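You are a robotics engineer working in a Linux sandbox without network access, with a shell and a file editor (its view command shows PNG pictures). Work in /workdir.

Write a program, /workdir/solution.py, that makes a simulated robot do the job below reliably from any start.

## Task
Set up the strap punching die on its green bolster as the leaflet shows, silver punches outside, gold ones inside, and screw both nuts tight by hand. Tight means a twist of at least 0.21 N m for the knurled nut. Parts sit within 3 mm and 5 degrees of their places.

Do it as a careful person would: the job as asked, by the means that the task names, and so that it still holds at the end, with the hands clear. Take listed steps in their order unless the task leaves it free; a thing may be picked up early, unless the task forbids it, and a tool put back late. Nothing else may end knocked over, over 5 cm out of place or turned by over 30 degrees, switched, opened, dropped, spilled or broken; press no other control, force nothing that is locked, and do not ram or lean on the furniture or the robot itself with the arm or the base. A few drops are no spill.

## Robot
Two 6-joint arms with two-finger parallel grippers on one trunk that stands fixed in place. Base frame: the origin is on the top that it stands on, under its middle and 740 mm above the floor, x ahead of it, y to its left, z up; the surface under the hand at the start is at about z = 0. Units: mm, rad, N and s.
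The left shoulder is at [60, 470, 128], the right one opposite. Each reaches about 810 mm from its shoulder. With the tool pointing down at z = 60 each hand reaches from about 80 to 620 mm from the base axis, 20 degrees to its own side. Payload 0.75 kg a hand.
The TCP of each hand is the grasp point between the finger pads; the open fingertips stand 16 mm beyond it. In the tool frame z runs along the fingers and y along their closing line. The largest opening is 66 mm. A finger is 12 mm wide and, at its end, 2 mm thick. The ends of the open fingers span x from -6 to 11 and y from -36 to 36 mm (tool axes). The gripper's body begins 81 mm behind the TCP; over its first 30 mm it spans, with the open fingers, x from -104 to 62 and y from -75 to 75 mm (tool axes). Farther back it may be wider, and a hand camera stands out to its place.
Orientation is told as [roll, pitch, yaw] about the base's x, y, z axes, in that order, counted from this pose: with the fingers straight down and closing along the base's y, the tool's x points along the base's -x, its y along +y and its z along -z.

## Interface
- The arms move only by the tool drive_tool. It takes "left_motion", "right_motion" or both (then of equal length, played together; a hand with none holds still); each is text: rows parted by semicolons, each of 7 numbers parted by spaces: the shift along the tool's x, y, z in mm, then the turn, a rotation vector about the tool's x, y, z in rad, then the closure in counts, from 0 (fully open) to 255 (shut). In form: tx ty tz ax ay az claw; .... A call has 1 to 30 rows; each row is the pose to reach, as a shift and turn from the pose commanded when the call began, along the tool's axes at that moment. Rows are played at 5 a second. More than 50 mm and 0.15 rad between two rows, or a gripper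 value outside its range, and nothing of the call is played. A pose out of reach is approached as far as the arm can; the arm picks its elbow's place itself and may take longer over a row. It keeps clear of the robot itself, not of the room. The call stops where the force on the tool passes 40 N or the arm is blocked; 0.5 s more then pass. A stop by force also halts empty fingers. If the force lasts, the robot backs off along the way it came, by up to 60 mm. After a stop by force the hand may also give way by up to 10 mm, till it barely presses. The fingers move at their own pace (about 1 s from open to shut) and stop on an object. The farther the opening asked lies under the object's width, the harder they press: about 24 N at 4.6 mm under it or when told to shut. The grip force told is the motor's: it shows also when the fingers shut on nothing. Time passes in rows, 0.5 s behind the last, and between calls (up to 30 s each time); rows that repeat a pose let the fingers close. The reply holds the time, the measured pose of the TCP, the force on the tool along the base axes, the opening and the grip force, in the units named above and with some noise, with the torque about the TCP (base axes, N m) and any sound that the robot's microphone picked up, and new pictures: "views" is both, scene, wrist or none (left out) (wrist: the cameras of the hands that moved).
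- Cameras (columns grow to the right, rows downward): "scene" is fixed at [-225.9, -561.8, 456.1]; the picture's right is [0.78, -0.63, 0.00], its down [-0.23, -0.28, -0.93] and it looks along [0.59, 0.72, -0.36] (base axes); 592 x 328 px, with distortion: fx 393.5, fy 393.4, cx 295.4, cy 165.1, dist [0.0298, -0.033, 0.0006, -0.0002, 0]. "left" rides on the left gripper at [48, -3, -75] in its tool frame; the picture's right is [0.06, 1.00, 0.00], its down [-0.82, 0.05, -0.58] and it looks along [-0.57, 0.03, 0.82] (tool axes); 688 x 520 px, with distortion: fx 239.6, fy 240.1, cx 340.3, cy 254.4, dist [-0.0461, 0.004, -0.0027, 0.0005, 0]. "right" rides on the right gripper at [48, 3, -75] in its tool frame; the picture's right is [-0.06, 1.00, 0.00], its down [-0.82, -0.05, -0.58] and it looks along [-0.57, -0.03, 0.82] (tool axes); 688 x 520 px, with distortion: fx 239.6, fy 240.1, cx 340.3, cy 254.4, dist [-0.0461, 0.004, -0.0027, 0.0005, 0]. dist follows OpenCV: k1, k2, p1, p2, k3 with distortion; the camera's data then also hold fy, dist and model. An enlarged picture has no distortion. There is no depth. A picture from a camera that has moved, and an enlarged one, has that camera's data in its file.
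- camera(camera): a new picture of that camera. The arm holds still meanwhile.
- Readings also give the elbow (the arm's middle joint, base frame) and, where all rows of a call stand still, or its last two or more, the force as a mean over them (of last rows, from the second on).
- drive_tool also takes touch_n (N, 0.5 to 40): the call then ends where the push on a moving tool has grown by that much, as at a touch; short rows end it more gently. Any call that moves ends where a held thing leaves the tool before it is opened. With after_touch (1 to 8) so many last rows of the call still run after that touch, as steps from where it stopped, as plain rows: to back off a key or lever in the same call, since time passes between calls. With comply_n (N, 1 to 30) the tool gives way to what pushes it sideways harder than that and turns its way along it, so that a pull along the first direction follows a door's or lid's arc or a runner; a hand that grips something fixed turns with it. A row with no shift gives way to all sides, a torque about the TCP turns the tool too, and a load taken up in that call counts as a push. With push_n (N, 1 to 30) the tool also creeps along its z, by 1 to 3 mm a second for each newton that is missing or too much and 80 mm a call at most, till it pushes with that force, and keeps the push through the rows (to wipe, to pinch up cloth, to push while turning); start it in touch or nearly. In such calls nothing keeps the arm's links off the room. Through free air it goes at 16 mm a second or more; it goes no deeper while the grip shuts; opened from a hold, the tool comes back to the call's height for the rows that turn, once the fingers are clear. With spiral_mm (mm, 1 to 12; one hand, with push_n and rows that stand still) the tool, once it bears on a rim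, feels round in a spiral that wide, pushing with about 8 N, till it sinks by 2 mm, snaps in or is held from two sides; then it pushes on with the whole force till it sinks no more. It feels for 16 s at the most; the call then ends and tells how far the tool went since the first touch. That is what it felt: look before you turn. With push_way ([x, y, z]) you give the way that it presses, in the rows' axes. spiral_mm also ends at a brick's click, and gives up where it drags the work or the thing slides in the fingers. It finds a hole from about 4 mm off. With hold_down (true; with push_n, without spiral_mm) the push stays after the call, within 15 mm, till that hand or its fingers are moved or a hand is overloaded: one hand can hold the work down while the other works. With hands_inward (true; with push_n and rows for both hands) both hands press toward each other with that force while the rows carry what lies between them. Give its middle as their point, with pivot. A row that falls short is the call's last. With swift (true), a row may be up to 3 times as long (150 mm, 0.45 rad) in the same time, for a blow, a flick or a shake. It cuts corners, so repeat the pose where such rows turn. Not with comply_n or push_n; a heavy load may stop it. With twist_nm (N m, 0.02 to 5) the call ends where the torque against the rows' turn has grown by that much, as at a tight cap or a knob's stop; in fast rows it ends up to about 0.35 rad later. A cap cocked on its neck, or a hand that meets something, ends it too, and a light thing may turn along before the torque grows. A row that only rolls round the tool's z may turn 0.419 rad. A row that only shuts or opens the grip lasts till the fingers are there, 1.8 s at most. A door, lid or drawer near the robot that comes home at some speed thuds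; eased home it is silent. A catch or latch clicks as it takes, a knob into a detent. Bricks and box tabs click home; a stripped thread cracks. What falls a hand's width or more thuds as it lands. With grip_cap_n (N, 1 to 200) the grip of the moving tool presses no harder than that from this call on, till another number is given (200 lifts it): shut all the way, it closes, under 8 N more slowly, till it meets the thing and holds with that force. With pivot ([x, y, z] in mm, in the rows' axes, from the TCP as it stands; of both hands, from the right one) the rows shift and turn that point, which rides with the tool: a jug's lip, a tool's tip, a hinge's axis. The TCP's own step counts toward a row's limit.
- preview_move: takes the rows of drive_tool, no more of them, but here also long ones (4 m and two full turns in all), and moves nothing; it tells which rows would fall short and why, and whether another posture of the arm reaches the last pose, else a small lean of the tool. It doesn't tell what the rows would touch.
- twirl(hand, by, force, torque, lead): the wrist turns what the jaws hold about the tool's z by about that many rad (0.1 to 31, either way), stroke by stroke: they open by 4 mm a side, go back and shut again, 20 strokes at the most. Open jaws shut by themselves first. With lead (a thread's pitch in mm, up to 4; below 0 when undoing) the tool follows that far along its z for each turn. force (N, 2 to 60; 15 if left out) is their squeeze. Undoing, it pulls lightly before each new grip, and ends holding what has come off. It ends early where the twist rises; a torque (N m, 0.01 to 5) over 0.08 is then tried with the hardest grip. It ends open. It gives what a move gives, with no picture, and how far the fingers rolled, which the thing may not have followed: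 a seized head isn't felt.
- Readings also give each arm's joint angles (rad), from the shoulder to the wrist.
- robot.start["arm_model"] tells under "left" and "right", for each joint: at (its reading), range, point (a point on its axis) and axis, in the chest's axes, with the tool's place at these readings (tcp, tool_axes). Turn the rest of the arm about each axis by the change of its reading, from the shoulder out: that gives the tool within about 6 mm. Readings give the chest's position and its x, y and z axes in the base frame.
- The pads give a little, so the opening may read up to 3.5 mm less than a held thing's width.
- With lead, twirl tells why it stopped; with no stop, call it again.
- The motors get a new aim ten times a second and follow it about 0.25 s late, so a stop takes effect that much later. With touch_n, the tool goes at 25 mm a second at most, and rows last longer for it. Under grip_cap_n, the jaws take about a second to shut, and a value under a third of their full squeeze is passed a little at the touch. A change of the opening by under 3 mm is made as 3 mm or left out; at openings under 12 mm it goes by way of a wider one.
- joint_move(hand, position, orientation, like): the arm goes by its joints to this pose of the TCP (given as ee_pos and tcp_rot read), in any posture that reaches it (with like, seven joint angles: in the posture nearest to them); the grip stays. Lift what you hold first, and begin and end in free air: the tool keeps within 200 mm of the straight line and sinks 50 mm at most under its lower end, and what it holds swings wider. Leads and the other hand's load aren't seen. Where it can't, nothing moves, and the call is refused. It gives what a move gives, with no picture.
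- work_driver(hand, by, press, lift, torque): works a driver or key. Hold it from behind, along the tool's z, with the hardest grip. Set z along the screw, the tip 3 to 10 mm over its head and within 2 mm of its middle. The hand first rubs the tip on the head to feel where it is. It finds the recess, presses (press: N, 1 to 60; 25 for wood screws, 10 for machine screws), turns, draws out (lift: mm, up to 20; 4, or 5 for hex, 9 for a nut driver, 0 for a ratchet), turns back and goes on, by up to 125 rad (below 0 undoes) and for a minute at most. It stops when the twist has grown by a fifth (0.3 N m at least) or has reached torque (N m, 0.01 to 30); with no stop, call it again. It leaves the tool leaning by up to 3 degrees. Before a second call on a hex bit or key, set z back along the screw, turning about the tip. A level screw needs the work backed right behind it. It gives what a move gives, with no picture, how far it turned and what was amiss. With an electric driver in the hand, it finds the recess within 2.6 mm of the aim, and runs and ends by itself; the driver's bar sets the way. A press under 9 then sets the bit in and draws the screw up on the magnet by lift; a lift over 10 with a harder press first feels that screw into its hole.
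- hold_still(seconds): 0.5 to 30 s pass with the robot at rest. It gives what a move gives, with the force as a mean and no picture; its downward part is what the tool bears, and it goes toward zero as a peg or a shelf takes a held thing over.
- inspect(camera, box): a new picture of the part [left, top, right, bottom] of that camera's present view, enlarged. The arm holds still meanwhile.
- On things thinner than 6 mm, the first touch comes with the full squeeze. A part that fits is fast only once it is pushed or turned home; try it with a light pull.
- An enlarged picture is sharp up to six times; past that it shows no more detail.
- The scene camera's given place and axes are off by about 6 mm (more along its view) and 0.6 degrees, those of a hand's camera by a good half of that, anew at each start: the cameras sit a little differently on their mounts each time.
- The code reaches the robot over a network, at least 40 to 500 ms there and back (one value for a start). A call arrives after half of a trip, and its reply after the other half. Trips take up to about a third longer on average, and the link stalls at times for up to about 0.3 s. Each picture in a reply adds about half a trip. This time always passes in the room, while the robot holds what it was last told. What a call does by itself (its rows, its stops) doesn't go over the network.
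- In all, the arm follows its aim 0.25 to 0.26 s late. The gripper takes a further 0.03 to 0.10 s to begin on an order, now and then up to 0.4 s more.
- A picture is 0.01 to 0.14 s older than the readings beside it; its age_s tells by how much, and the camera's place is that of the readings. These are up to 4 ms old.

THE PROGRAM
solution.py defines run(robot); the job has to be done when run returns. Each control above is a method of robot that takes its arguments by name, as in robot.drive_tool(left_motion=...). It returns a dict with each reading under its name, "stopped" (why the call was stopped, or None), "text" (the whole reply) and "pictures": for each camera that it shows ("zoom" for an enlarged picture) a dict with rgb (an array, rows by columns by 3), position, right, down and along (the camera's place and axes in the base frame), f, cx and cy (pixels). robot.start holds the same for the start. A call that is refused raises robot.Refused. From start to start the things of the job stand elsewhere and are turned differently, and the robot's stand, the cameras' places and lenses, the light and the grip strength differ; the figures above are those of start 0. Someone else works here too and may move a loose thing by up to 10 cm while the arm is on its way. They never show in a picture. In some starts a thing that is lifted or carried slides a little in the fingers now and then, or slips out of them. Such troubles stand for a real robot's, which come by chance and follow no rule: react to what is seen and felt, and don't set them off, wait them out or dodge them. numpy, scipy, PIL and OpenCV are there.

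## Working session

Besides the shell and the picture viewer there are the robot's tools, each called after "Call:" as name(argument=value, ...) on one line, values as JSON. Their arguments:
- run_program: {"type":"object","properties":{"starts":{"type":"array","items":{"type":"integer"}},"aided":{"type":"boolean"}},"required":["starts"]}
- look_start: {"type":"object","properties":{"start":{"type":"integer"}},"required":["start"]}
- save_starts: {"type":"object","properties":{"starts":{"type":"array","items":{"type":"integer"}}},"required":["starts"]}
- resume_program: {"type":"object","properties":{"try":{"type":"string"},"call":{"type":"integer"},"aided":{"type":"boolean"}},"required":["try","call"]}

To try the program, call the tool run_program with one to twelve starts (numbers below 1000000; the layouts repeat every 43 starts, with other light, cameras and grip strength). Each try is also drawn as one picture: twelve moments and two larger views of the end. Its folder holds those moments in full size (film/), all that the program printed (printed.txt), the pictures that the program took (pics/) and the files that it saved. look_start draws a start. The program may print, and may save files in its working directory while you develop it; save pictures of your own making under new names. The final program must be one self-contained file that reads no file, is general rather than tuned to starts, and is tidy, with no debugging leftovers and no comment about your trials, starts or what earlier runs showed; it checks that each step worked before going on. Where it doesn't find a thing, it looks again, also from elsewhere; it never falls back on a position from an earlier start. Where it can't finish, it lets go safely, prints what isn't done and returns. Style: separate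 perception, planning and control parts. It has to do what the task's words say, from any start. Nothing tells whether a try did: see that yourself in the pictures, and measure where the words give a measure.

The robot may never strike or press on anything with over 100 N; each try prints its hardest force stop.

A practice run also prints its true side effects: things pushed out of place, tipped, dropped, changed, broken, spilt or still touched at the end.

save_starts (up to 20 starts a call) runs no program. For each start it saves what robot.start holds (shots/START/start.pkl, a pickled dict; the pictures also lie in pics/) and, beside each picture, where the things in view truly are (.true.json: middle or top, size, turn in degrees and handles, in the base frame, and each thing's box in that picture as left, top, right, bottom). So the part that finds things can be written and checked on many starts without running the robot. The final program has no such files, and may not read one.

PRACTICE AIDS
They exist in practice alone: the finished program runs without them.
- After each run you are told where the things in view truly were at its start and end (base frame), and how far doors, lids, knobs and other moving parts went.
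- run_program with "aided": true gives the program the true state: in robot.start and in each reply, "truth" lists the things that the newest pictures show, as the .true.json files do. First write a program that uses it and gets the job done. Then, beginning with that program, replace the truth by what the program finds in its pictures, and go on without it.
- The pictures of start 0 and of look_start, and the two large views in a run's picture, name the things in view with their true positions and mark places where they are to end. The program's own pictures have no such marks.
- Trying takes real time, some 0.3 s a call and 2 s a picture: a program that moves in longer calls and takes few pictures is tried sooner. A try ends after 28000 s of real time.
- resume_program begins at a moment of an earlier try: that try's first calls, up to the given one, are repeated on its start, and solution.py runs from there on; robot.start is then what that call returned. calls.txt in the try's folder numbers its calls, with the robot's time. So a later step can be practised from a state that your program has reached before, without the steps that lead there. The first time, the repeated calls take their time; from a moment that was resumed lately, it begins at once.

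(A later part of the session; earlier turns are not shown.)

```bash
cd /workdir; cat src/g_control.py src/h_job.py
```

```text
# ======================================================================================
# Control
# ======================================================================================


class Setback(Exception):
    """A step did not work out as planned."""


def eased(count):
    share = np.arange(1, count + 1) / count
    return share * share * (3 - 2 * share)


def between(start, end, share):
    step = to_six(inv(start) @ end)
    return start @ to_pose(step * share)


class Arm:
    """Moves one hand to true poses, making up for the joints' offsets, sag and friction."""

    SAG = np.array([0, 40, 28, 45, 28, 0]) * 1e-6
    FRICTION = np.array([2.0, 11, 8, 3.5, 4, 4.7]) * 1e-3
    SHAKE = np.array([8.0, 26, 26, 16, 16, 16]) * 1e-3
    SHOULDER = np.eye(6)[1]

    def __init__(self, robot, hand, kinematics, calibration):
        self.robot, self.hand, self.kinematics, self.calibration = robot, hand, kinematics, calibration
        self.reading = dict(robot.start)
        self.claw = 0
        self.tint = np.ones(3)
        self.bias = np.zeros(6)
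        self.command = self.aim = None

    def call(self, name, **arguments):
        reply = getattr(self.robot, name)(**arguments)
        self.reading.update(reply)
        return reply

    @property
    def read_tool(self):
        rotation = Rotation.from_euler("xyz", self.reading[f"{self.hand}_tcp_rot"]).as_matrix() @ TOOL_DOWN
        return pose(rotation, self.reading[f"{self.hand}_ee_pos"])

    @property
    def angles(self):
        return self.kinematics.inverse(self.read_tool) + self.calibration.offsets(self.hand)

    @property
    def tool(self):
        return self.kinematics.forward(self.angles)

    @property
    def opening(self):
        return self.reading[f"{self.hand}_grip_width"]

    def look(self):
        picture = self.call("camera", camera=self.hand)["pictures"][self.hand]
        view = View(picture, self.hand, self.kinematics.inverse(self.read_tool), self.read_tool, self.opening)
        view.tint = self.tint
        return self.calibration.correct(view)

    def order_for(self, angles):
        """The pose to command so that the joints, but for friction, come to rest at these true angles."""
        lever = self.kinematics.jacobian(angles, self.kinematics.forward(angles)[:3, 3])[2]
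        return self.kinematics.forward(angles - self.calibration.offsets(self.hand) + self.SAG * lever + self.bias)

    def anchor(self):
        """Makes the commanded pose known again; the hand must be in free air."""
        self.aim = self.angles
        self.command = self.order_for(self.aim)
        self.call("joint_move", hand=self.hand, position=self.command[:3, 3].tolist(),
                  orientation=Rotation.from_matrix(self.command[:3, :3] @ TOOL_DOWN).as_euler("xyz").tolist(),
                  like=list(self.reading[f"{self.hand}_joint angles"]))

    def lose_track(self):
        """After a call that moved the hand on its own, the command is taken to be where the hand is."""
        self.aim = self.angles
        self.command = self.order_for(self.aim)

    def rows(self, orders):
        steps = (to_six(inv(self.command) @ order) for order in orders)
        return ";".join(" ".join(f"{value:.5f}" for value in step) + f" {self.claw}" for step in steps)

    def play(self, orders, **options):
        for start in range(0, len(orders), 20):
            batch = orders[start:start + 20]
            reply = self.call("drive_tool", **{f"{self.hand}_motion": self.rows(batch)}, views="none", **options)
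            self.command = batch[-1]
            if reply["stopped"]:
                self.lose_track()
                raise Setback(f"the {self.hand} arm was stopped: {reply['stopped']}")

    def follow(self, path):
        """Moves through true joint angles, each joint led by its friction the way it is going."""
        steps = np.diff([self.aim, *path], axis=0)
        lead, orders = np.zeros(6), []
        for angles, step in zip(path, steps):
            lead = np.clip(lead + 3 * step, -self.FRICTION, self.FRICTION)
            orders.append(self.order_for(angles + lead))
        self.aim = path[-1]
        self.play(orders)

    def line(self, start, end, speed):
        """Joint angles along a straight line, at most so many mm a row apart."""
        step = to_six(inv(start) @ end)
        count = int(np.ceil(1.5 * max(norm(step[:3]) / speed, norm(step[3:]) / 0.1, 1)))
        return [self.kinematics.inverse(between(start, end, share)) for share in eased(count)]

    def sweep(self, start, end):
        """Joint angles on the direct way between two postures."""
        tools = [self.kinematics.forward(start + share * (end - start)) for share in np.linspace(0, 1, 9)]
        steps = np.array([to_six(inv(a) @ b) for a, b in zip(tools, tools[1:])])
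        count = int(np.ceil(12 * max(norm(steps[:, :3], axis=1).max() / 38, norm(steps[:, 3:], axis=1).max() / 0.12, 0.1)))
        return [start + share * (end - start) for share in eased(count)]

    def within_reach(self, tool):
        """The pose, drawn in toward the shoulder as far as is needed."""
        wrist = self.kinematics.wrist(tool)
        excess = norm(wrist[:2]) - np.sqrt(max(MAX_REACH ** 2 - wrist[2] ** 2, 1e4))
        return shifted(tool, -max(excess, 0) * unit(wrist * (1, 1, 0)))

    def glide(self, tool, speed=20.0):
        self.follow(self.line(self.kinematics.forward(self.aim), self.within_reach(tool), speed))

    def travel(self, goal, heights=None, load=None):
        """Up, across at the lowest height that is clear for the hand and the points of its load, and down."""
        start, goal = self.kinematics.forward(self.aim), self.within_reach(goal)
        hull = np.vstack([gripper_points(FULL_OPENING)] + ([] if load is None else [load]))
        for level in np.arange(max(start[2, 3], goal[2, 3]), 340, 12):
            ends = [self.within_reach(shifted(tool, EZ * (level - tool[2, 3]))) for tool in (start, goal)]
            across = self.sweep(*(self.kinematics.inverse(end) for end in ends))
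            if heights is None or all(heights.clearance(apply(self.kinematics.forward(angles), hull) - 12 * EZ) >= 18
                                      for angles in across):
                break
        up, down = (self.line(a, b, 30) if norm(a[:3, 3] - b[:3, 3]) > 0.5 else []
                    for a, b in ((start, ends[0]), (ends[1], goal)))
        self.follow(up + across + down)

    def steady(self, angles=None, size=1.0):
        """Eases the joints out of their friction with a dying wiggle, and learns from where they come to rest."""
        self.aim = self.aim if angles is None else angles
        shares = np.linspace(1, 0.12, 13) * (-1.0) ** np.arange(13)
        self.play([self.order_for(self.aim + share * size * self.SHAKE) for share in np.r_[0.5, -shares, 0]])

    def learn(self, gain=0.6):
        self.bias = np.clip(self.bias + gain * (self.aim - self.angles), -0.03, 0.03)

    def settle(self, tolerance=1.5):
        for _ in range(3):
            self.steady()
            miss = self.kinematics.forward(self.aim)[:3, 3] - self.tool[:3, 3]
            self.learn()
            if norm(miss * (1, 1, 0.5)) < tolerance:
                break

    def raised(self, angles, height):
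        """The posture with the shoulder alone turned, so that the tool comes up by about this much."""
        lever = self.kinematics.jacobian(angles, self.kinematics.forward(angles)[:3, 3])[2, 1]
        return angles + self.SHOULDER * height / lever

    def dip(self, depth):
        """Lowers the tool by the shoulder alone, which leaves the other joints where they have settled."""
        self.follow([self.raised(self.aim, -depth * share) for share in np.linspace(0.2, 1, 5)])

    def set_opening(self, width):
        self.claw = int(np.clip(round(255 * (1 - width / FULL_OPENING)), 0, 255))

    def move_fingers(self, width):
        self.set_opening(width)
        self.play([self.command] * 3)
# ======================================================================================
# The job
# ======================================================================================


@dataclass(eq=False)
class Seat:
    """Where a part belongs, in the bolster's frame, and the height at which it begins to go in or on."""
    kind: Kind
    x: float
    y: float
    z: float
    entry: float
    slack: float
    drop: float = 0.0
    part: Thing = None


def die_steps():
    """The leaflet's steps in their order."""
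    def on_pillars(kind, z, slack, drop=0.0):
        return [Seat(kind, 0, side * PILLAR_Y, z, STUD_TOP, slack, drop) for side in SIDES]

    def in_plate(kind, y):
        return [Seat(kind, 0, side * y, 30, 50, 0.6) for side in SIDES]

    return [[Seat(PAD, 0, 0, POCKET_FLOOR, BOLSTER_TOP, 0.5)],
            [Seat(PEG, x, y, 8, BOLSTER_TOP, 0.6) for x, y in PEG_HOLES],
            on_pillars(BUSH, BOLSTER_TOP, 1.5, 12),
            [Seat(PLATE, 0, 0, 38, STUD_TOP, 1.2)],
            in_plate(GOLD_PUNCH, INNER_Y),
            in_plate(SILVER_PUNCH, OUTER_Y),
            on_pillars(SPRING, 50, 1.5),
            [Seat(BAR, 0, 0, 90, STUD_TOP, 1.2)],
            on_pillars(NUT, 100, 0.6)]


def carried(frame):
    """Turns a small shift and turn, told in a frame, into the same motion told in the frame that holds it."""
    rotation, result = frame[:3, :3], np.zeros((6, 6))
    result[:3, :3] = result[3:, 3:] = rotation
    result[:3, 3:] = np.cross(frame[:3, 3], rotation.T).T
    return result


def trace(*a, **k):
    pass


class Job:
    SURVEY = ((370, 130, 250, 0), (400, 370, 250, 0.2), (230, 390, 250, -0.2), (190, 140, 250, -0.1))
    HOVER = 9.0

    def __init__(self, robot):
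        start = robot.start
        kinematics = {hand: Kinematics(start["arm_model"][hand], start["chest position"]) for hand in HANDS}
        self.calibration = Calibration(kinematics)
        self.planner = Planner(kinematics)
        self.arms = {hand: Arm(robot, hand, kinematics[hand], self.calibration) for hand in HANDS}
        self.steps = die_steps()
        self.things, self.background, self.bolster, self.working = [], None, None, None

    def heights(self, without=None):
        return HeightMap(self.background, [thing for thing in self.things if thing is not without])

    def park(self, arm):
        arm.set_opening(FULL_OPENING)
        side = SIDES[HANDS.index(arm.hand)]
        arm.travel(pose(tool_rotation(0), (260, 440 * side, 260)), self.heights() if self.things else None)

    def use(self, hand):
        if self.working not in (None, hand):
            self.park(self.arms[self.working])
        self.working = hand
        return self.arms[hand]

    def look_from(self, hand, tool):
        arm = self.use(hand)
        arm.travel(tool, self.heights() if self.things else None)
        return arm.look()

    def survey(self):
        for arm in self.arms.values():
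            arm.anchor()
            self.park(arm)
        views = []
        for hand, side in zip(HANDS, SIDES):
            own = [self.look_from(hand, pose(tool_rotation(0, lean), (x, y * side, z))) for x, y, z, lean in self.SURVEY]
            self.calibration.add_fingers(own)
            self.arms[hand].tint = table_tint([self.calibration.correct(view) for view in own])
            for view in own:
                view.tint = self.arms[hand].tint
            views += own
        if not calibrate_on_bolster(self.calibration, views):
            raise Setback("the bolster was not found")
        for hand in HANDS[::-1]:
            for tool in self.planner.bolster_viewpoints(hand, self.calibration.bolster):
                views.append(self.look_from(hand, tool))
        calibrate_on_bolster(self.calibration, views)
        self.bolster = Thing(BOLSTER, self.calibration.bolster)
        things = [self.bolster]
        for kind, count in ((STAND, 1), (PLATE, 1), (PAD, 1), (BAR, 1), (SPRING, 2), (BUSH, 2), (NUT, 2)):
            things += [thing for _, thing in find_things(views, kind, count + 5, things)[:count]]
        things += stand_contents(views, things[1])
        self.things = things
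        self.background = background_heights(views, things, [arm.kinematics.shoulder for arm in self.arms.values()])
        trace("survey", views=views)

    def seat_pose(self, seat):
        return self.bolster.pose @ flat(seat.x, seat.y, 0, seat.z)

    def loose(self, kind):
        seated = [seat.part for step in self.steps for seat in step]
        return [thing for thing in self.things if thing.kind is kind and thing not in seated]

    def plan(self, part, seat):
        source = Station(part.pose, 54 - part.position[2] if part.kind.has_shank else 35)
        target = Station(self.seat_pose(seat), seat.entry + self.HOVER - seat.z, seat.drop)
        cost, take, leave, end = self.planner.route(part.kind, source, target, self.heights(part),
                                                    [] if part.kind.has_shank else None)
        return cost, take, leave, source, end, end is target

    def take(self, part, stance, source):
        arm, kind = self.use(stance.hand), part.kind
        arm.set_opening(FULL_OPENING)
        arm.travel(shifted(stance.tool, EZ * 70), self.heights())
        view = arm.look()
        fit = fit_thing(view, part, level_spread(kind, 4, 0.04), self.things)
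        trace("pick", view=view, things=[Thing(kind, fit.pose)], support=fit.support, moved=fit.pose[:3, 3] - part.position)
        if fit.support < 0.5:
            raise Setback(f"the {kind.name} is not where it was")
        heading = stance.heading + (0 if kind.is_round else wrap(yaw_of(fit.pose) - yaw_of(part.pose)))
        part.pose = fit.pose
        tool = tool_on(kind, part.pose, heading, stance.lean)
        arm.set_opening(stance.opening)
        arm.glide(shifted(tool, EZ * 30))
        arm.settle()
        arm.glide(tool, 12)
        trace("down", miss=arm.tool[:3, 3] - tool[:3, 3])
        arm.move_fingers(0)
        trace("grip", opening=arm.opening, miss=arm.tool[:3, 3] - tool[:3, 3])
        if abs(arm.opening - grip_width(kind) + 1.5) > 3:
            raise Setback(f"the fingers did not close on the {kind.name}")
        held = inv(arm.tool) @ part.pose
        held[1, 3] = 0
        arm.glide(shifted(tool, EZ * source.rise), 10)
        return self.find_in_hand(arm.look(), kind, held)

    def find_in_hand(self, view, kind, held):
        spread = carried(inv(held) @ pose(position=(3, 0, 9))) @ spread_of(2.5, 0.7, 2.0, 0.015, 0.05, 0.012)
        fit = fit_thing(view, Thing(kind, view.tool @ held), spread)
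        found = inv(view.tool) @ fit.pose
        trace("hand", view=view, things=[Thing(kind, fit.pose)], support=fit.support,
              change=to_six(pose(position=(-3, 0, -9)) @ found @ inv(held) @ pose(position=(3, 0, 9))) * [1, 1, 1, 57, 57, 57])
        return found if fit.support > 0.5 else held

    @staticmethod
    def tool_for(kind, held, frame, stance):
        """The tool's pose that brings a held thing to a pose, as near to the stance as the thing's symmetry allows."""
        planned = stance.tool[:3, :3] @ held[:3, :3]
        spin = wrap(np.arctan2(planned[1, 0] - planned[0, 1], planned[0, 0] + planned[1, 1]) - yaw_of(frame))
        spin = spin if kind.is_round else np.pi * round(spin / np.pi)
        return frame @ flat(0, 0, spin) @ inv(held)

    def load_points(self, kind, held):
        return thing_points(Thing(kind, held), 8.0)

    def set_down(self, part, held, stance, station):
        arm = self.arms[stance.hand]
        tool = self.tool_for(part.kind, held, station.pose, stance)
        arm.travel(shifted(tool, EZ * 15), self.heights(part), self.load_points(part.kind, held))
        arm.glide(shifted(tool, -EZ * 2), 6)
        lying = arm.tool @ held
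        part.pose = flat(*lying[:2, 3], yaw_of(lying))
        arm.move_fingers(stance.opening)
        arm.glide(shifted(tool, EZ * 45), 15)

    def seat_in_view(self, view, part, seat):
        """The seat's pose as this view has it."""
        others = [thing for thing in self.things if thing is not part] + [Thing(part.kind, part.pose)]
        fit = fit_thing(view, self.bolster, spread_of(1, 1, 0.8, 0.003, 0.003, 0.004), others)
        frame = fit.pose @ flat(seat.x, seat.y, 0, seat.z)
        shown = [Thing(BOLSTER, fit.pose)]
        if seat.kind in (GOLD_PUNCH, SILVER_PUNCH):
            plate = fit_thing(view, Thing(PLATE, fit.pose @ flat(0, 0, 0, 38)), spread_of(0.7, 0.7, yaw=0.006),
                              [thing for thing in others if thing.kind is not PLATE])
            frame = plate.pose @ flat(seat.x, seat.y, 0, seat.z - 38)
            shown.append(Thing(PLATE, plate.pose))
        trace("seat", view=view, things=shown, others=others, support=fit.support, off=frame[:3, 3] - self.seat_pose(seat)[:3, 3])
        return frame

    def line_up(self, arm, part, held, stance, seat):
        """Hovers until the part, lowered by the shoulder alone, would meet its seat's entry."""
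        kind = part.kind
        for attempt in range(5):
            view = arm.look()
            held = self.find_in_hand(view, kind, held)
            part.pose = view.tool @ held
            frame = self.seat_in_view(view, part, seat)
            entry = shifted(frame, EZ * (seat.entry - seat.z))
            goal = arm.kinematics.inverse(self.tool_for(kind, held, entry, stance))
            landing = arm.kinematics.forward(arm.raised(arm.angles, entry[2, 3] - part.position[2])) @ held
            miss = to_six(inv(arm.kinematics.forward(goal) @ held) @ landing)
            error = norm(miss[:2]) + (0 if kind.is_round else abs(miss[5]) * kind.body.half_y * 0.7)
            trace("line", error=error, miss=miss * [1, 1, 1, 57, 57, 57], dq=(arm.aim - arm.angles) * 1000)
            if error < seat.slack and norm(miss[3:5]) < 0.03 or attempt == 4:
                break
            arm.learn()
            arm.steady(arm.raised(goal, self.HOVER))
        return held, frame, part.position[2] - entry[2, 3]

    def insert(self, part, held, stance, seat):
        arm, kind = self.arms[stance.hand], part.kind
        frame = self.seat_pose(seat)
        entry = self.tool_for(kind, held, shifted(frame, EZ * (seat.entry - seat.z)), stance)
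        hover = arm.raised(arm.kinematics.inverse(entry), self.HOVER)
        arm.travel(arm.kinematics.forward(hover), self.heights(part), self.load_points(kind, held))
        arm.steady()
        arm.learn()
        arm.steady()
        for attempt in range(5):
            held, frame, height = self.line_up(arm, part, held, stance, seat)
            hover = arm.aim
            arm.dip(max(height, self.HOVER) + 7)
            depth = frame[2, 3] + seat.entry - seat.z - (arm.tool @ held)[2, 3]
            view = arm.look()
            trace("dip", depth=depth, force=arm.reading[arm.hand + "_force"], view=view, things=[Thing(kind, view.tool @ held)])
            if depth > 2.5:
                break
            arm.follow([(arm.aim + hover) / 2, hover])
            arm.steady()
        else:
            raise Setback(f"the {kind.name} would not go into place")
        if kind is NUT:
            return self.screw(arm, part, held, seat)
        tool = self.tool_for(kind, held, shifted(frame, EZ * (seat.drop or -2)), stance)
        arm.glide(tool, 8)
        trace("home", miss=arm.tool[:3, 3] - tool[:3, 3], force=arm.reading[arm.hand + "_force"])
        arm.move_fingers(stance.opening)
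        part.pose, seat.part = self.seat_pose(seat), part
        arm.glide(shifted(tool, EZ * max(45, seat.entry - seat.z)), 20)
        arm.move_fingers(FULL_OPENING)
        view = arm.look()
        fit = fit_thing(view, Thing(kind, self.seat_in_view(view, part, seat)), spread_of(1, 1, 2, 0.03, 0.03, 0.01),
                        [thing for thing in self.things if thing is not part])
        trace("check", view=view, things=[Thing(kind, fit.pose)], others=self.things, support=fit.support,
              off=to_six(inv(part.pose) @ fit.pose) * [1, 1, 1, 57, 57, 57])

    def screw(self, arm, part, held, seat):
        raise Setback("nut")

    def run(self):
        self.survey()
        self.assemble()

    def assemble(self):
        for step in self.steps:
            while any(seat.part is None for seat in step):
                seats = [seat for seat in step if seat.part is None]
                options = [[(self.plan(part, seat), part, seat) for part, seat in zip(parts, seats)]
                           for parts in itertools.permutations(self.loose(step[0].kind), len(seats))]
                chosen = min(options, key=lambda option: sum(min(plan[0], 1e3) for plan, _, _ in option))
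                (cost, take, leave, source, end, final), part, seat = min(chosen, key=lambda each: each[0][0])
                trace("plan", kind=part.kind.name, y=seat.y, cost=cost, final=final,
                      how=take and (take.hand, round(take.heading, 2), round(leave.heading, 2), round(take.lean, 2)))
                if take is None:
                    raise Setback(f"the {part.kind.name} cannot be reached")
                held = self.take(part, take, source)
                if final:
                    self.insert(part, held, leave, seat)
                else:
                    self.set_down(part, held, leave, end)


def run(robot):
    Job(robot).run()
```

```bash
cd /workdir; cat src/d_colour.py src/e_calibration.py
```

```text
# ======================================================================================
# Perception: colours, and finding things on the table
# ======================================================================================

TABLE_X, TABLE_Y = (-20.0, 600.0), (-620.0, 620.0)


def table_grid(x_range, y_range, z, cell):
    xs, ys = np.arange(*x_range, cell), np.arange(*y_range, cell)
    return np.stack(np.meshgrid(xs, ys, [z], indexing="ij"), -1)[:, :, 0]


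def table_tint(views):
    """The table's colour as one camera renders it, scaled to a mean of 1."""
    grid = table_grid((60, 480), (-560, 560), 0, 8)
    colours = np.vstack([sample(view.rgb, view.project(grid))[view.shows(grid)] for view in views]) + 1.0
    tints = colours / colours.mean(1, keepdims=True)
    tint = np.median(tints, 0)
    for width in (0.1, 0.05):
        tint = np.median(tints[norm(tints - tint, axis=1) < width], 0)
    return tint


def ramp(values, low, high):
    return np.clip((values - low) / (high - low), 0, 1)


class Colours:
    """For each colour name, how much each pixel of a view has it, from 0 to 1."""

    def __init__(self, view, tint):
        image = cv2.GaussianBlur(view.rgb.astype(np.float32), (0, 0), 0.7) / tint.astype(np.float32)
        hue, _, value = cv2.split(cv2.cvtColor(image, cv2.COLOR_RGB2HSV))
        vivid = (value - image.min(-1)) / (value + 12)
        light = np.log(image.mean(-1) + 4)
        glare = ramp(view.rgb.max(-1).astype(np.float32), 240, 250) * ramp(vivid, 0.4, 0.3)
        plain = np.maximum(ramp(vivid, 0.2, 0.12), glare)
        lighter = light - self.table_light(view, light, vivid < 0.08)

        def hues(low, high):
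            return ramp(np.abs(wrap(hue - (low + high) / 2, 360)), (high - low) / 2 + 3, (high - low) / 2 - 3)

        self.hue, self.vivid, self.lighter, self.glare = hue, vivid, lighter, glare
        self.maps = {
            "green": hues(130, 185) * ramp(vivid, 0.1, 0.18),
            "blue": hues(195, 245) * ramp(vivid, 0.2, 0.35),
            "red": hues(-20, 14) * ramp(vivid, 0.25, 0.4),
            "wood": hues(17, 40) * ramp(vivid, 0.2, 0.3),
            "gold": np.maximum(hues(33, 66) * ramp(vivid, 0.25, 0.4), 0.6 * glare),
            "white": plain * ramp(lighter, 0.08, 0.22),
            "black": ramp(vivid, 0.3, 0.2) * ramp(lighter, -0.2, -0.45),
            "silver": ramp(lighter, -1.4, 0.3),
            "plain": plain,
            "table": ramp(vivid, 0.16, 0.1) * ramp(lighter, -0.6, -0.4) * ramp(lighter, 0.25, 0.15),
        }

    @staticmethod
    def table_light(view, light, grey):
        """The bare table's brightness across the picture, bridged over whatever lies on it."""
        small, grey = light[::6, ::6], grey[::6, ::6]
        grid = table_grid((0, 500), (-620, 620), 0, 5)
        columns, rows = np.rint(view.project(grid)[view.shows(grid)] / 6).astype(int).T
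        on_table = np.zeros(small.shape, np.uint8)
        on_table[np.minimum(rows, len(small) - 1), np.minimum(columns, small.shape[1] - 1)] = 1
        usable = (cv2.morphologyEx(on_table, cv2.MORPH_CLOSE, np.ones((5, 5))) > 0) & grey & (small > 4)
        level = np.full_like(small, np.median(small[usable]) if usable.any() else 5)
        for width, blur in ((0.25, 16), (0.18, 10), (0.14, 8)):
            weights = (usable & (np.abs(small - level) < width)).astype(np.float32)
            level = ((cv2.GaussianBlur(small * weights, (0, 0), blur) + 1e-3 * level)
                     / (cv2.GaussianBlur(weights, (0, 0), blur) + 1e-3))
        return cv2.resize(level, light.shape[::-1])


def colour_plan(views, colour, grid):
    """A colour's share at level points, over all views, the steep and near ones counting most; and which are seen."""
    total, weights = np.zeros(grid.shape[:2]), np.zeros(grid.shape[:2])
    for view in views:
        sight = view.camera[:3, 3] - grid
        weight = view.shows(grid) * (sight[..., 2] / norm(sight, axis=-1)) ** 6 / np.sum(sight ** 2, -1)
        total += weight * sample(view.colours.maps[colour], view.project(grid))
        weights += weight
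    return (total / (weights + 1e-15)).astype(np.float32), (weights > 0).astype(np.float32)


def plan_matches(views, kind, count, x_range=TABLE_X, y_range=TABLE_Y, base=0.0):
    """Level poses at which a patch of the kind's colour and plan shows, the best first, with their scores."""
    body = kind.body
    cell = 1.5 if kind is NUT else 2.0 if kind.is_round else 3.0
    size = np.ceil((np.hypot(body.half_x + abs(body.x), body.half_y) + 20) / cell) * cell
    height = body.top if kind in (NUT, BOLSTER) else (body.bottom + body.top) / 2
    grid = table_grid(np.add(x_range, (-size, size)), np.add(y_range, (-size, size)), base + height, cell)
    colour, seen = colour_plan(views, kind.colour, grid)
    patch = table_grid((-size, size + cell / 2), (-size, size + cell / 2), 0, cell)

    def share(values, mask):
        mask = mask.astype(np.float32) / mask.sum()
        part = cv2.filter2D(seen, -1, mask)
        return cv2.filter2D(values, -1, mask) / np.maximum(part, 1e-3), part

    scores, yaws = [], [0.0] if kind.is_round else np.radians(np.arange(-90, 90, 4))
    for yaw in yaws:
        local = apply(flat(0, 0, -yaw), patch)
        distance = body.plan_distance(local)
        holes = np.zeros(distance.shape, bool)
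        for hole in kind.holes:
            holes |= (hole.plan_distance(local) < -1) & (hole.bottom == 0)
        gap = 3 + 0.2 * (body.top - body.bottom)
        inside, visible = share(colour, (distance < -1) & ~holes)
        score = inside - share(colour, holes if kind is NUT else (distance > gap) & (distance < gap + 8))[0]
        if kind is NUT:
            score = 1.5 * score * share(colour_plan(views, "plain", grid)[0], distance < -1)[0] ** 3
        scores.append(score * ramp(visible, 0.3, 0.9))
    best, which, matches = np.max(scores, 0), np.argmax(scores, 0), []
    border = int(size / cell)
    best[:border], best[-border:], best[:, :border], best[:, -border:] = 0, 0, 0, 0
    for _ in range(count):
        index = np.unravel_index(np.argmax(best), best.shape)
        if best[index] < 0.2:
            break
        frame = flat(*grid[index][:2], yaws[which[index]], base)
        matches.append((float(best[index]), frame))
        best[body.plan_distance(apply(inv(frame), grid)) < body.half_x] = 0
    return matches


def best_views(views, thing, count):
    """The views that show most of a thing, the nearest first."""
    points = apply(thing.pose, thing.kind.body.outline(thing.kind.body.top)[0])
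    worth = [view.shows(points).mean() ** 3 * view.focal[0] / norm(view.camera[:3, 3] - points.mean(0)) ** 2
             for view in views]
    return [views[i] for i in np.argsort(worth)[::-1][:count] if worth[i] > 0.25 * max(worth) > 0]


def level_spread(kind, shift, turn_by=0.0):
    return spread_of(shift, shift, yaw=0 if kind.is_round else turn_by)


def find_things(views, kind, count, known=(), **region):
    """Things of a kind that show in the views by colour, plan and edges, the surest first, with how sure it is."""
    found = []
    for score, frame in plan_matches(views, kind, count, **region):
        thing = Thing(kind, frame)
        if any(overlap(thing, other) for other in known):
            continue
        fits = [fit_thing(view, thing, level_spread(kind, 2.5, 0.035), known) for view in best_views(views, thing, 3)]
        if fits:
            thing.pose = max(fits, key=lambda fit: fit.found).pose
            found.append((np.sqrt(min(score, 0.8) / 0.8) * np.mean([fit.support for fit in fits]), thing))
    return sorted(found, key=lambda pair: -pair[0])


def overlap(thing, other):
    """Whether the middle of a thing lies within the plan of another that stands as high."""
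    middle = apply(inv(other.pose) @ thing.pose, (0, 0, (thing.kind.body.bottom + thing.kind.body.top) / 2))
    return bool(other.kind.body.plan_distance(middle) < 2 and thing.position[2] < other.position[2] + other.kind.body.top - 3)


def head_colour(views, thing, colour):
    """How much of a colour a thing's body shows, glare left aside."""
    total = weight = 0.0
    for view in views:
        points = apply(thing.pose, surface_points(thing.kind.body, 2.0)[None] * (0.6, 0.6, 1))
        pixels = view.project(points)
        usable = view.shows(points) * (1 - sample(view.colours.glare, pixels))
        total += np.sum(usable * sample(view.colours.maps[colour], pixels))
        weight += usable.sum()
    return total / (weight + 1e-6)


def stand_contents(views, stand):
    """The two silver punches, two pegs and two gold punches in the stand, told apart by colour and head."""
    slots = []
    for x, y in STAND_HOLES:
        punch = Thing(GOLD_PUNCH, stand.pose @ flat(x, y, 0, 5))
        peg = Thing(PEG, stand.pose @ flat(x, y, 0, 30))
        near = best_views(views, punch, 4)
        punch_fit, peg_fit = (np.mean([fit_thing(view, thing, level_spread(PEG, 1.5), [stand]).support for view in near])
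                              for thing in (punch, peg))
        slots.append((head_colour(near, punch, "gold"), peg_fit - punch_fit, punch.pose, peg.pose))
        trace("slot", gold=slots[-1][0], peg=peg_fit, punch=punch_fit, at=punch.position)
    slots.sort(key=lambda slot: slot[0])
    golden = sorted(slots[2:], key=lambda slot: slot[1])
    return ([Thing(SILVER_PUNCH, slot[2]) for slot in slots[:2]] + [Thing(GOLD_PUNCH, slot[2]) for slot in golden[:2]]
            + [Thing(PEG, slot[3]) for slot in golden[2:]])
# ======================================================================================
# Perception: where the hands and their cameras truly are
# ======================================================================================


class Calibration:
    """Each arm's joint offsets and camera mount, and the bolster's place, from pictures of bolster and fingers."""

    EXPECTED = np.array([0.02, 0.012, 0.012, 0.05, 0.03, 0.04, 4, 3, 4, 0.006, 0.006, 0.006])
    UNMODELLED = np.array([0.4, 0.4, 0.4, 0.0015, 0.0015, 0.0015])
    CAMERA = pose(position=(48, 0, -75))

    def __init__(self, kinematics):
        self.kinematics = kinematics
        self.values = np.zeros(3 + 2 * 12)
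        self.finger_fits, self.bolster_fits = {}, {}

    @property
    def bolster(self):
        return flat(*self.values[:3])

    def arm_values(self, hand, values=None):
        start = 3 + 12 * HANDS.index(hand)
        return (self.values if values is None else values)[start:start + 12]

    def offsets(self, hand):
        return self.arm_values(hand)[:6]

    def mount_error(self, hand, values=None):
        return self.CAMERA @ to_pose(self.arm_values(hand, values)[6:]) @ inv(self.CAMERA)

    def poses(self, view, values=None):
        tool = self.kinematics[view.hand].forward(view.angles + self.arm_values(view.hand, values)[:6])
        return tool, self.mount_error(view.hand, values) @ view.told_mount

    def correct(self, view):
        view.tool, view.mount = self.poses(view)
        return view

    def add_fingers(self, views):
        """The open fingers stand out best in the lighter values of several pictures."""
        view = copy.copy(views[0])
        view.rgb = np.percentile([each.rgb for each in views], 70, axis=0)
        view.tool, view.mount = np.eye(4), view.told_mount
        edges = finger_edges(view.opening)
        fit = fit_edges(view, lambda _: edges, np.eye(4), spread_of(4, 4, 6, 0.003, 0.003, 0.003))
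        fit = fit_edges(view, lambda _: edges, fit.pose, spread_of(1, 1, 2, 0.01, 0.01, 0.01))
        if fit.support > 0.7:
            self.finger_fits[view.hand] = (fit.pose, self.weights(fit, np.array([0.3, 0.2, 0.3] + [0.002] * 3)))
            self.arm_values(view.hand)[6:] = to_six(inv(self.CAMERA) @ inv(fit.pose) @ self.CAMERA)
        return fit

    def add_bolster(self, view, fit):
        self.bolster_fits[view] = (inv(view.camera) @ fit.pose, self.weights(fit, self.UNMODELLED))

    @staticmethod
    def weights(fit, noise):
        return inv(np.linalg.cholesky(inv(fit.information + 1e-6 * np.eye(6)) + np.diag(noise ** 2)))

    def misfits(self, values):
        bolster = flat(*values[:3])
        result = [weights @ to_six(self.mount_error(hand, values) @ seen)
                  for hand, (seen, weights) in self.finger_fits.items()]
        for view, (seen, weights) in self.bolster_fits.items():
            tool, mount = self.poses(view, values)
            result.append(weights @ to_six(inv(tool @ mount @ seen) @ bolster))
        return np.concatenate(result + [values[3:] / np.tile(self.EXPECTED, 2)])

    def solve(self):
        if not self.values[:3].any():
            view, (seen, _) = next(iter(self.bolster_fits.items()))
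            first = view.camera @ seen
            self.values[:3] = *first[:2, 3], yaw_of(first)
        scale = np.r_[5, 5, 0.02, self.EXPECTED, self.EXPECTED]
        for loss in ("soft_l1", "cauchy"):
            self.values = least_squares(self.misfits, self.values, loss=loss, f_scale=2.0, x_scale=scale,
                                        max_nfev=25).x


def calibrate_on_bolster(calibration, views):
    """Fits the bolster in every view that shows enough of it, first by its colour, then from the solution."""
    for view in views:
        if view in calibration.bolster_fits:
            continue
        calibration.correct(view)
        matches = plan_matches([view], BOLSTER, 1, (150, 470), (-350, 350))
        if matches and matches[0][0] > 0.5:
            thing = Thing(BOLSTER, matches[0][1])
            thing.pose = fit_thing(view, thing, spread_of(4, 4, 8, 0.04, 0.04, 0.025)).pose
            fit = fit_thing(view, thing, spread_of(1.5, 1.5, 3, 0.02, 0.02, 0.01))
            if fit.support > 0.75 and fit.found > 150:
                calibration.add_bolster(view, fit)
    if not calibration.bolster_fits:
        return False
    calibration.solve()
    for size in (2.0, 1.0):
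        for view in views:
            fit = fit_thing(calibration.correct(view), Thing(BOLSTER, calibration.bolster),
                            size * spread_of(1.5, 1.5, 1.5, 0.006, 0.006, 0.006))
            calibration.bolster_fits.pop(view, None)
            if fit.support > 0.7 and fit.found > 100:
                calibration.add_bolster(view, fit)
        calibration.solve()
    for view in views:
        calibration.correct(view)
    return bool(calibration.bolster_fits)
```

```bash
cd /workdir; cat src/f_planning.py; cat dev/harness.py dev/dv.py dev/mont.py; ls runs; ls runs/008_start2 | head -20; ls runs/008_start2 | grep dbg | grep jpg | tail -50 | tr '\n' ' '
```

```text
# ======================================================================================
# Planning
# ======================================================================================

MAX_REACH = 598.0
FULL_OPENING = 66.0
LEANS = np.radians([0, 12, -12, 24, -24, 36, -36, 46, -46])
HEADINGS = np.radians(np.arange(-180, 180, 15))


def face_points(x_range, y_range, z, spacing):
    xs, ys = (np.linspace(*span, int(abs(span[1] - span[0]) / spacing) + 2) for span in (x_range, y_range))
    return np.stack(np.meshgrid(xs, ys, [z]), -1).reshape(-1, 3)


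@functools.lru_cache(maxsize=None)
def surface_points(prism, spacing):
    """Points on a prism's two ends and its flank."""
    plan = face_points((prism.x - prism.half_x, prism.x + prism.half_x),
                       (prism.y - prism.half_y, prism.y + prism.half_y), 0, spacing)
    distance = prism.plan_distance(plan)
    ends, rim = plan[distance < 0.3], plan[(distance < 0.3) & (distance > -spacing)]
    heights = np.linspace(prism.bottom, prism.top, int((prism.top - prism.bottom) / spacing) + 2)
    return np.vstack([ends + EZ * prism.bottom, ends + EZ * prism.top, *(rim + EZ * z for z in heights)])


def thing_points(thing, spacing):
    return apply(thing.pose, np.vstack([surface_points(solid, spacing) for solid in thing.kind.solids]))


@functools.lru_cache(maxsize=None)
def gripper_points(opening):
    """Points on the gripper's hull in the tool's frame."""
    levels, back, front, thickness = (-70, -44, -20, 4, 16), (-29, -29, -17, -6, -1.5), (29, 29, 17, 12, 9), (30, 30, 19, 8, 2)
    points = []
    for z in (16, 12, 8, 4, -1, -7, -13, -20, -28, -36, -44, -56):
        x_range = np.interp(z, levels, back), np.interp(z, levels, front)
        for side in SIDES:
            y_range = side * opening / 2, side * (opening / 2 + np.interp(z, levels, thickness))
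            points.append(face_points(x_range, y_range, z, 5 if z > -20 else 8))
    for x_range, y_range, z in (((-32, 24), (-75, 75), -70), ((38, 64), (-14, 14), -70), ((20, 64), (-25, 25), -88),
                                ((-115, -30), (-26, 26), -96), ((-45, 45), (-45, 45), -130),
                                ((-45, 45), (-45, 45), -200)):
        points.append(face_points(x_range, y_range, z, 8))
    return np.vstack(points)


class HeightMap:
    """How high things stand over the table, also widened by several margins."""

    CELL, ORIGIN, SHAPE = 2.0, np.array([-160.0, -700.0]), (470, 700)
    MARGINS = (0, 2, 5, 10, 18)

    def __init__(self, background, things):
        self.heights = background.copy()
        for thing in things:
            points = thing_points(thing, 1.4)
            np.maximum.at(self.heights, self.cells(points), points[:, 2])
        self.widened = [self.widen(self.heights, margin) for margin in self.MARGINS]

    @classmethod
    def widen(cls, values, margin):
        size = 2 * int(np.ceil(margin / cls.CELL)) + 1
        return cv2.dilate(values, cv2.getStructuringElement(cv2.MORPH_ELLIPSE, (size, size)))

    @classmethod
    def grid(cls):
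        end = cls.ORIGIN + cls.CELL * np.array(cls.SHAPE)
        return table_grid((cls.ORIGIN[0], end[0]), (cls.ORIGIN[1], end[1]), 0, cls.CELL)

    @classmethod
    def cells(cls, points):
        index = np.rint((points[..., :2] - cls.ORIGIN) / cls.CELL).astype(int)
        return np.clip(index[..., 0], 0, cls.SHAPE[0] - 1), np.clip(index[..., 1], 0, cls.SHAPE[1] - 1)

    def clearance(self, points):
        """The widest margin that the points keep, or -1 where they touch something."""
        cells, kept = self.cells(points), -1
        for margin, heights in zip(self.MARGINS, self.widened):
            if np.any(points[:, 2] < heights[cells]):
                break
            kept = margin
        return kept

    def gripper_clearance(self, tool, opening):
        hull = gripper_points(round(opening))
        points = apply(tool, hull)
        points[:, 2] -= np.interp(hull[:, 2], (-60, 0), (6, 0))
        return self.clearance(points)


def background_heights(views, things, shoulders):
    """Heights of whatever else is on the table: low clutter, the standing leaflets and the robot itself."""
    grid = HeightMap.grid()
    table, seen = colour_plan(views, "table", grid)
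    white = colour_plan(views, "white", grid)[0]
    taken = (table < 0.45) | (seen == 0)
    for thing in things:
        body = thing.kind.body
        taken &= body.plan_distance(apply(inv(thing.pose), grid)) > 9 + 0.45 * body.top
    taken = cv2.morphologyEx(taken.astype(np.uint8), cv2.MORPH_OPEN, np.ones((7, 7)))
    heights = 40.0 * taken
    paper = cv2.morphologyEx(((white > 0.5) & (taken > 0)).astype(np.uint8), cv2.MORPH_CLOSE, np.ones((9, 9)))
    count, labels, stats, _ = cv2.connectedComponentsWithStats(paper)
    for label in range(1, count):
        if stats[label, cv2.CC_STAT_AREA] * HeightMap.CELL ** 2 > 12000:
            behind_edge = np.cumsum(np.cumsum(labels == label, 0) > 0, 0) * HeightMap.CELL
            heights = np.maximum(heights, np.where(behind_edge > 0, np.minimum(15 + 2.2 * behind_edge, 280), 0))
    for centre, radius, height in (((0, 0), 48, 600), *((shoulder[:2], 75, 200) for shoulder in shoulders)):
        heights[norm(grid[..., :2] - centre, axis=-1) < radius] = height
    return heights.astype(np.float32)


@dataclass
class Station:
    """A pose of a thing where a hand takes or leaves it, and how far straight up from there it has to come."""
    pose: np.ndarray
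    rise: float
    drop: float = 0.0


@dataclass
class Stance:
    """How a hand stands to a thing at a station."""
    hand: str
    tool: np.ndarray
    heading: float
    lean: float
    opening: float
    cost: float


def grip_width(kind):
    return 2 * kind.body.half_x


def tool_on(kind, frame, heading, lean):
    """The tool's pose that has the pads on an upright thing, the fingertips just above its body's lower end."""
    rotation = tool_rotation(heading, lean)
    pad = np.array([0.0 if kind is NUT else 3.0, 0, 9])
    lowest = min((rotation @ (corner - pad))[2] for corner in (FINGER_NEAR, FINGER_FAR))
    tips = kind.body.bottom + {PAD: 4.5, SPRING: 20.0, BAR: 2.5}.get(kind, 3.0)
    return pose(rotation, frame[:3, 3] + EZ * (tips - lowest) - rotation @ pad)


class Planner:
    """Chooses hands, grasps and paths."""

    CLEARANCE_COST = {18: 0.0, 10: 0.4, 5: 1.5, 2: 5.0, 0: 14.0}
    RELAY_COST = 4.0

    def __init__(self, kinematics):
        self.kinematics = kinematics

    def strain(self, hand, tool):
        """0 for an easy pose, more toward the arm's limits, infinite beyond them."""
        arm = self.kinematics[hand]
        wrist = arm.wrist(tool)
        if not 190 < norm(wrist) < MAX_REACH or norm(wrist[:2]) < 110:
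            return np.inf
        waist, rise, _, forearm, pitch, roll = arm.inverse(tool)
        if (abs(waist) > 2.4 or rise < 0.22 or abs(forearm) > 1.5 or not 0.4 < pitch < arm.pitch_limit - 0.1
                or abs(roll) > arm.roll_limit - 0.2):
            return np.inf
        return 1.5 * ramp(norm(wrist), 565, MAX_REACH) + 0.15 * abs(roll) + 2 * ramp(abs(roll), 2.4, 3.0)

    def stance(self, hand, kind, station, lean, heights, taking):
        """The best heading and opening for a hand with a given lean at a station, or None."""
        best = None
        for heading in HEADINGS if kind.is_round else yaw_of(station.pose) + np.array([0.5, -0.5]) * np.pi:
            tool = tool_on(kind, station.pose, heading, lean)
            low = shifted(tool, EZ * station.drop)
            cost = max(self.strain(hand, low), self.strain(hand, shifted(tool, EZ * station.rise)))
            for slack, penalty in ((20, 0.0), (13, 0.6), (8, 2.5)) if taking else ((11, 0.0), (7, 1.5)):
                if cost + penalty >= (best.cost if best else np.inf):
                    break
                opening = min(grip_width(kind) + slack, FULL_OPENING)
                clearance = heights.gripper_clearance(low, opening)
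                if clearance >= 0:
                    total = cost + penalty + self.CLEARANCE_COST[clearance]
                    if best is None or total < best.cost:
                        best = Stance(hand, tool, heading, lean, opening, total)
        return best

    def transfer(self, kind, source, target, heights, hands=HANDS, leans=LEANS):
        """The cheapest way for one hand to bring a thing from one station to another: cost and both stances."""
        best = (np.inf, None, None)
        for lean, hand in itertools.product(leans, hands):
            cost = 7 * lean ** 2 + 2 * abs(lean) + 0.5 * (lean < 0)
            if cost < best[0]:
                leave = self.stance(hand, kind, target, lean, heights, False)
                take = leave and cost + leave.cost < best[0] and self.stance(hand, kind, source, lean, heights, True)
                if take and cost + take.cost + leave.cost < best[0]:
                    best = (cost + take.cost + leave.cost, take, leave)
        return best

    def free_spots(self, kind, heights, count=5):
        """Roomy places on the table between the arms."""
        room = cv2.distanceTransform((heights.heights < 1).astype(np.uint8), cv2.DIST_L2, 5) * HeightMap.CELL
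        plan = surface_points(kind.body, 10.0)
        spots = []
        for x, y, yaw in itertools.product(range(110, 480, 15), range(-135, 136, 15),
                                           [0] if kind.is_round else np.radians([0, 45, 90, 135])):
            frame = flat(x, y, yaw)
            space = room[HeightMap.cells(apply(frame, plan))].min()
            farthest = max(norm(arm.shoulder[:2] - (x, y)) for arm in self.kinematics.values())
            if space > 8:
                spots.append((min(space, 45) - 0.6 * max(farthest - 520, 0) - 0.3 * max(170 - x, 0), frame))
        chosen = []
        for _, frame in sorted(spots, key=lambda spot: -spot[0]):
            if len(chosen) < count and all(norm(frame[:3, 3] - other[:3, 3]) > 35 for other in chosen):
                chosen.append(frame)
        return [Station(frame, 35) for frame in chosen]

    def route(self, kind, source, target, heights, stops=None):
        """The next leg toward a target, straight there or by way of a stop: cost, both stances and where it ends."""
        leans = LEANS[:1] if kind is NUT else LEANS
        best = (*self.transfer(kind, source, target, heights, leans=leans), target)
        if best[0] > self.RELAY_COST + 2:
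            for stop in self.free_spots(kind, heights) if stops is None else stops:
                onward = self.RELAY_COST + self.transfer(kind, stop, target, heights, leans=leans)[0]
                if onward < best[0]:
                    cost, take, leave = self.transfer(kind, source, stop, heights)
                    if cost + onward < best[0]:
                        best = (cost + onward, take, leave, stop)
        return best

    def bolster_viewpoints(self, hand, bolster):
        """Poses from which a hand's camera sees the bolster from close by and from several sides."""
        arm, tools = self.kinematics[hand], []
        toward = unit((bolster[:3, 3] - arm.shoulder) * (1, 1, 0))
        bearing = np.arctan2(toward[1], toward[0])
        for swing, lean, along in ((0, 0.3, 0), (1.6, 0, -50), (-1.6, 0, 40), (0.7, 0.1, 60), (-0.8, 0.2, -40)):
            for back, extra in itertools.product(range(0, 300, 20), (0, 0.2, 0.4)):
                rotation = tool_rotation(bearing + swing * (1 - extra * 2), lean + extra)
                sight = rotation @ unit(np.array([-0.18, 0, 1]))
                middle = apply(bolster, (0, along, BOLSTER_TOP)) - toward * back * 0.5
                tool = pose(rotation, middle - sight * 235 / -sight[2] - rotation @ (48, 0, -75))
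                tool[2, 3] = max(tool[2, 3], 175)
                if np.isfinite(self.strain(hand, tool)) and tool[0, 3] < 420:
                    tools.append(tool)
                    break
        return tools
import pickle,time,traceback,os
np.set_printoptions(precision=2,suppress=True,linewidth=200)
DEV=dict(n=0,job=None,clock=0,truth={})
def _dots(v,things,others):
    k=2;im=cv2.resize(np.ascontiguousarray(v.rgb[...,::-1]).astype(np.uint8),None,fx=k,fy=k,interpolation=cv2.INTER_CUBIC);eye=v.camera[:3,3]
    for t in things:
        P=apply(t.pose,kind_edges(t.kind,apply(inv(t.pose),eye)).points);P=P[v.shows(P)]
        if len(P): P=P[in_sight(P,eye,list(things)+[o for o in others if norm(o.position-t.position)>6 or o.kind is not t.kind])]
        for u in v.project(P): cv2.circle(im,tuple(int(a) for a in ((u+.5)*k-.5)*16),12,(255,0,255),-1,cv2.LINE_AA,4)
    return im
def _vd(v): return {a:b for a,b in v.__dict__.items() if a!='colours'}
def _td(ts): return [(t.kind.name,t.pose.copy()) for t in ts]
def trace(tag,view=None,things=(),others=(),views=None,**k):
    DEV['n']+=1;n=DEV['n']
    f=lambda x:'%.2f'%x if isinstance(x,float) else str(x)
    with open('trace.txt','a') as o: o.write('%d c%d t%.0f %s '%(n,DEV.get('calls',0),DEV['clock'],tag)+' '.join(a+'='+f(b) for a,b in k.items())+'\n')
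    if view is not None:
        os.makedirs('dbg',exist_ok=True)
        cv2.imwrite('dbg_%03d_%s.jpg'%(n,tag),_dots(view,things,others)[:800],[1,90])
        pickle.dump(dict(view=_vd(view),things=_td(things),others=_td(others),all=_td(DEV['job'].things),k=k),open('dbg_%03d_%s.pkl'%(n,tag),'wb'))
    if views is not None: pickle.dump(dict(views=[_vd(v) for v in views],all=_td(DEV['job'].things),values=DEV['job'].calibration.values,bg=DEV['job'].background),open('dbg_%03d_%s.pkl'%(n,tag),'wb'))
    if tag=='plan':
        j=DEV['job'];st=dict(things=_td(j.things),bg=j.background,values=j.calibration.values,working=j.working,seats=[j.things.index(s.part) if s.part in j.things else None for t in j.steps for s in t],arms={h:{a:getattr(x,a) for a in('claw','tint','bias','command','aim')} for h,x in j.arms.items()},start={a:b for a,b in DEV['start'].items() if a!='pictures'})
        pickle.dump(st,open('state_%d.pkl'%DEV.get('calls',0),'wb'))
class Spy:
    def __init__(s,r): s.r=r;s.start=r.start;s.Refused=r.Refused
    def __getattr__(s,n):
        def f(**k):
            DEV['calls']=DEV.get('calls',0)+1
            r=getattr(s.r,n)(**k);DEV['clock']=r.get('clock',DEV['clock'])
            with open('replies.txt','a') as o: o.write('== %d %s %s\n%s\n'%(DEV['calls'],n,{a:(b if len(str(b))<80 else '..') for a,b in k.items()},r['text'][:1500]))
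            return r
        return f
KINDS={k.name:k for k in(BOLSTER,STAND,PAD,PLATE,BAR,BUSH,SPRING,NUT,PEG,GOLD_PUNCH,SILVER_PUNCH)}
def restore(robot,path):
    st=pickle.load(open(path,'rb'));spy=Spy(robot);spy.start=DEV['start']={**st['start'],**robot.start,'arm_model':st['start']['arm_model']};j=DEV['job']=Job(spy);DEV['calls']=int(path.split('_')[-1][:-4])
    j.things=[Thing(KINDS[n],p) for n,p in st['things']];j.bolster=j.things[0];j.background=st['bg'];j.calibration.values=st['values'];j.working=st['working']
    for s,i in zip([s for t in j.steps for s in t],st['seats']): s.part=None if i is None else j.things[i]
    for h,x in j.arms.items(): x.__dict__.update(st['arms'][h])
    return j
def run(robot):
    t0=time.time()
    try:
        if RESUME: restore(robot,RESUME).assemble()
        else: DEV['start']=robot.start;DEV['job']=Job(Spy(robot));DEV['job'].run()
    except Exception as e: print(traceback.format_exc()[-500:])
    print('real %.0f s'%(time.time()-t0))
RESUME=None
import sys,glob,pickle,time
sys.path.insert(0,'/workdir/dev')
for _f in sorted(glob.glob('/workdir/src/*.py')): exec(compile(open(_f).read(),_f,'exec'))
from mont import mont
np.set_printoptions(precision=2,suppress=True,linewidth=190)
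def rtool(r,h): return pose(Rotation.from_euler('xyz',r[h+'_tcp_rot']).as_matrix()@TOOL_DOWN,r[h+'_ee_pos'])
def kins(s): return {h:Kinematics(s['arm_model'][h],s['chest position']) for h in HANDS}
def mkview(r,h,K,pic=None): T=rtool(r,h);return View(pic or r['pictures'][h],h,K[h].inverse(T),T,r[h+'_grip_width'])
def logviews(path):
    log=pickle.load(open(path,'rb'));K=kins(log[0][2]);last=dict(log[0][2]);vs=[];tr={}
    for n,k,r in log:
        last.update(r)
        for t in r.get('truth',[]):
            if not any(norm(np.array(t['centre'])-o['centre'])<5 for o in tr.setdefault(t['name'],[])): tr[t['name']].append(t)
        for c,p in r.get('pictures',{}).items():
            h=k.get('camera') if c=='zoom' else c
            if h in HANDS: vs.append(mkview(last,h,K,p))
    return vs,K,tr
def dots(v,P,im=None,k=2,col=(0,0,255),r=1.0):
    if im is None: im=cv2.resize(v.rgb[...,::-1],None,fx=k,fy=k,interpolation=cv2.INTER_CUBIC)
    for u in v.project(P):
        if abs(u).max()<3000: cv2.circle(im,tuple(int(a) for a in ((u+.5)*k-.5)*16),int(r*14),col,-1,cv2.LINE_AA,4)
    return im
def show(v,things,im=None,k=2,col=(0,0,255),others=()):
    eye=v.camera[:3,3]
    for t in things:
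        P=apply(t.pose,kind_edges(t.kind,apply(inv(t.pose),eye)).points);P=P[v.shows(P)];P=P[in_sight(P,eye,list(things)+list(others))];im=dots(v,P,im,k,col)
    return im
def loadcal(d):
    vs,K,tr=logviews(d+'/log.pkl');c=pickle.load(open(d+'/cal.pkl','rb'));C=Calibration(K);C.values=c['values'];[setattr(v,'tint',c['tints'][v.hand]) for v in vs];return [C.correct(v) for v in vs],C,c['tints'],tr
PAL=dict(table=(120,120,120),white=(255,255,255),black=(90,0,90),green=(0,200,0),blue=(255,0,0),red=(0,0,255),wood=(0,80,150),gold=(0,255,255))
def classim(c):
    im=np.zeros(c.hue.shape+(3,))
    for k,col in PAL.items(): m=c.maps[k][...,None];im=im*(1-m)+m*col
    return im.astype(np.uint8)
import sys,cv2,numpy as np
def mont(ims,cols,out='/tmp/m.png',w=None):
    ims=[cv2.imread(i) if isinstance(i,str) else i for i in ims]
    H=max(i.shape[0] for i in ims);W=max(i.shape[1] for i in ims)
    def pad(i):
        o=np.zeros((H,W,3),np.uint8);o[:i.shape[0],:i.shape[1]]=i
        return o if w is None else cv2.resize(o,(w,int(H*w/W)),interpolation=cv2.INTER_AREA)
    ims=[pad(i) for i in ims]
    while len(ims)%cols: ims.append(ims[0]*0)
    cv2.imwrite(out,np.vstack([np.hstack(ims[i:i+cols]) for i in range(0,len(ims),cols)]))
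if __name__=='__main__':
    mont(sys.argv[3:],int(sys.argv[1]),w=int(sys.argv[2]) or None)
003_start0
004_start0
005_start0
006_start1
006_start12
006_start18
006_start9
007_start14
007_start15
007_start2
007_start37
007_start7
007_start8
008_start2
008_start7
calls.txt
dbg
dbg_007_survey.pkl
dbg_009_pick.jpg
dbg_009_pick.pkl
dbg_012_hand.jpg
dbg_012_hand.pkl
dbg_013_hand.jpg
dbg_013_hand.pkl
dbg_014_seat.jpg
dbg_014_seat.pkl
dbg_016_hand.jpg
dbg_016_hand.pkl
dbg_017_seat.jpg
dbg_017_seat.pkl
dbg_019_hand.jpg
dbg_019_hand.pkl
dbg_020_seat.jpg
dbg_020_seat.pkl
dbg_022_hand.jpg
dbg_176_hand.jpg dbg_177_seat.jpg dbg_179_dip.jpg dbg_181_seat.jpg dbg_182_check.jpg dbg_184_pick.jpg dbg_187_hand.jpg dbg_188_hand.jpg dbg_189_seat.jpg dbg_191_hand.jpg dbg_192_seat.jpg dbg_194_hand.jpg dbg_195_seat.jpg dbg_197_dip.jpg dbg_198_hand.jpg dbg_199_seat.jpg dbg_201_hand.jpg dbg_202_seat.jpg dbg_204_hand.jpg dbg_205_seat.jpg dbg_207_hand.jpg dbg_208_seat.jpg dbg_210_hand.jpg dbg_211_seat.jpg dbg_213_dip.jpg dbg_214_hand.jpg dbg_215_seat.jpg dbg_217_hand.jpg dbg_218_seat.jpg dbg_220_hand.jpg dbg_221_seat.jpg dbg_223_hand.jpg dbg_224_seat.jpg dbg_226_hand.jpg dbg_227_seat.jpg dbg_229_dip.jpg dbg_230_hand.jpg dbg_231_seat.jpg dbg_233_dip.jpg dbg_234_hand.jpg dbg_235_seat.jpg dbg_237_hand.jpg dbg_238_seat.jpg dbg_240_hand.jpg dbg_241_seat.jpg dbg_243_hand.jpg dbg_244_seat.jpg dbg_246_hand.jpg dbg_247_seat.jpg dbg_249_dip.jpg 
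```

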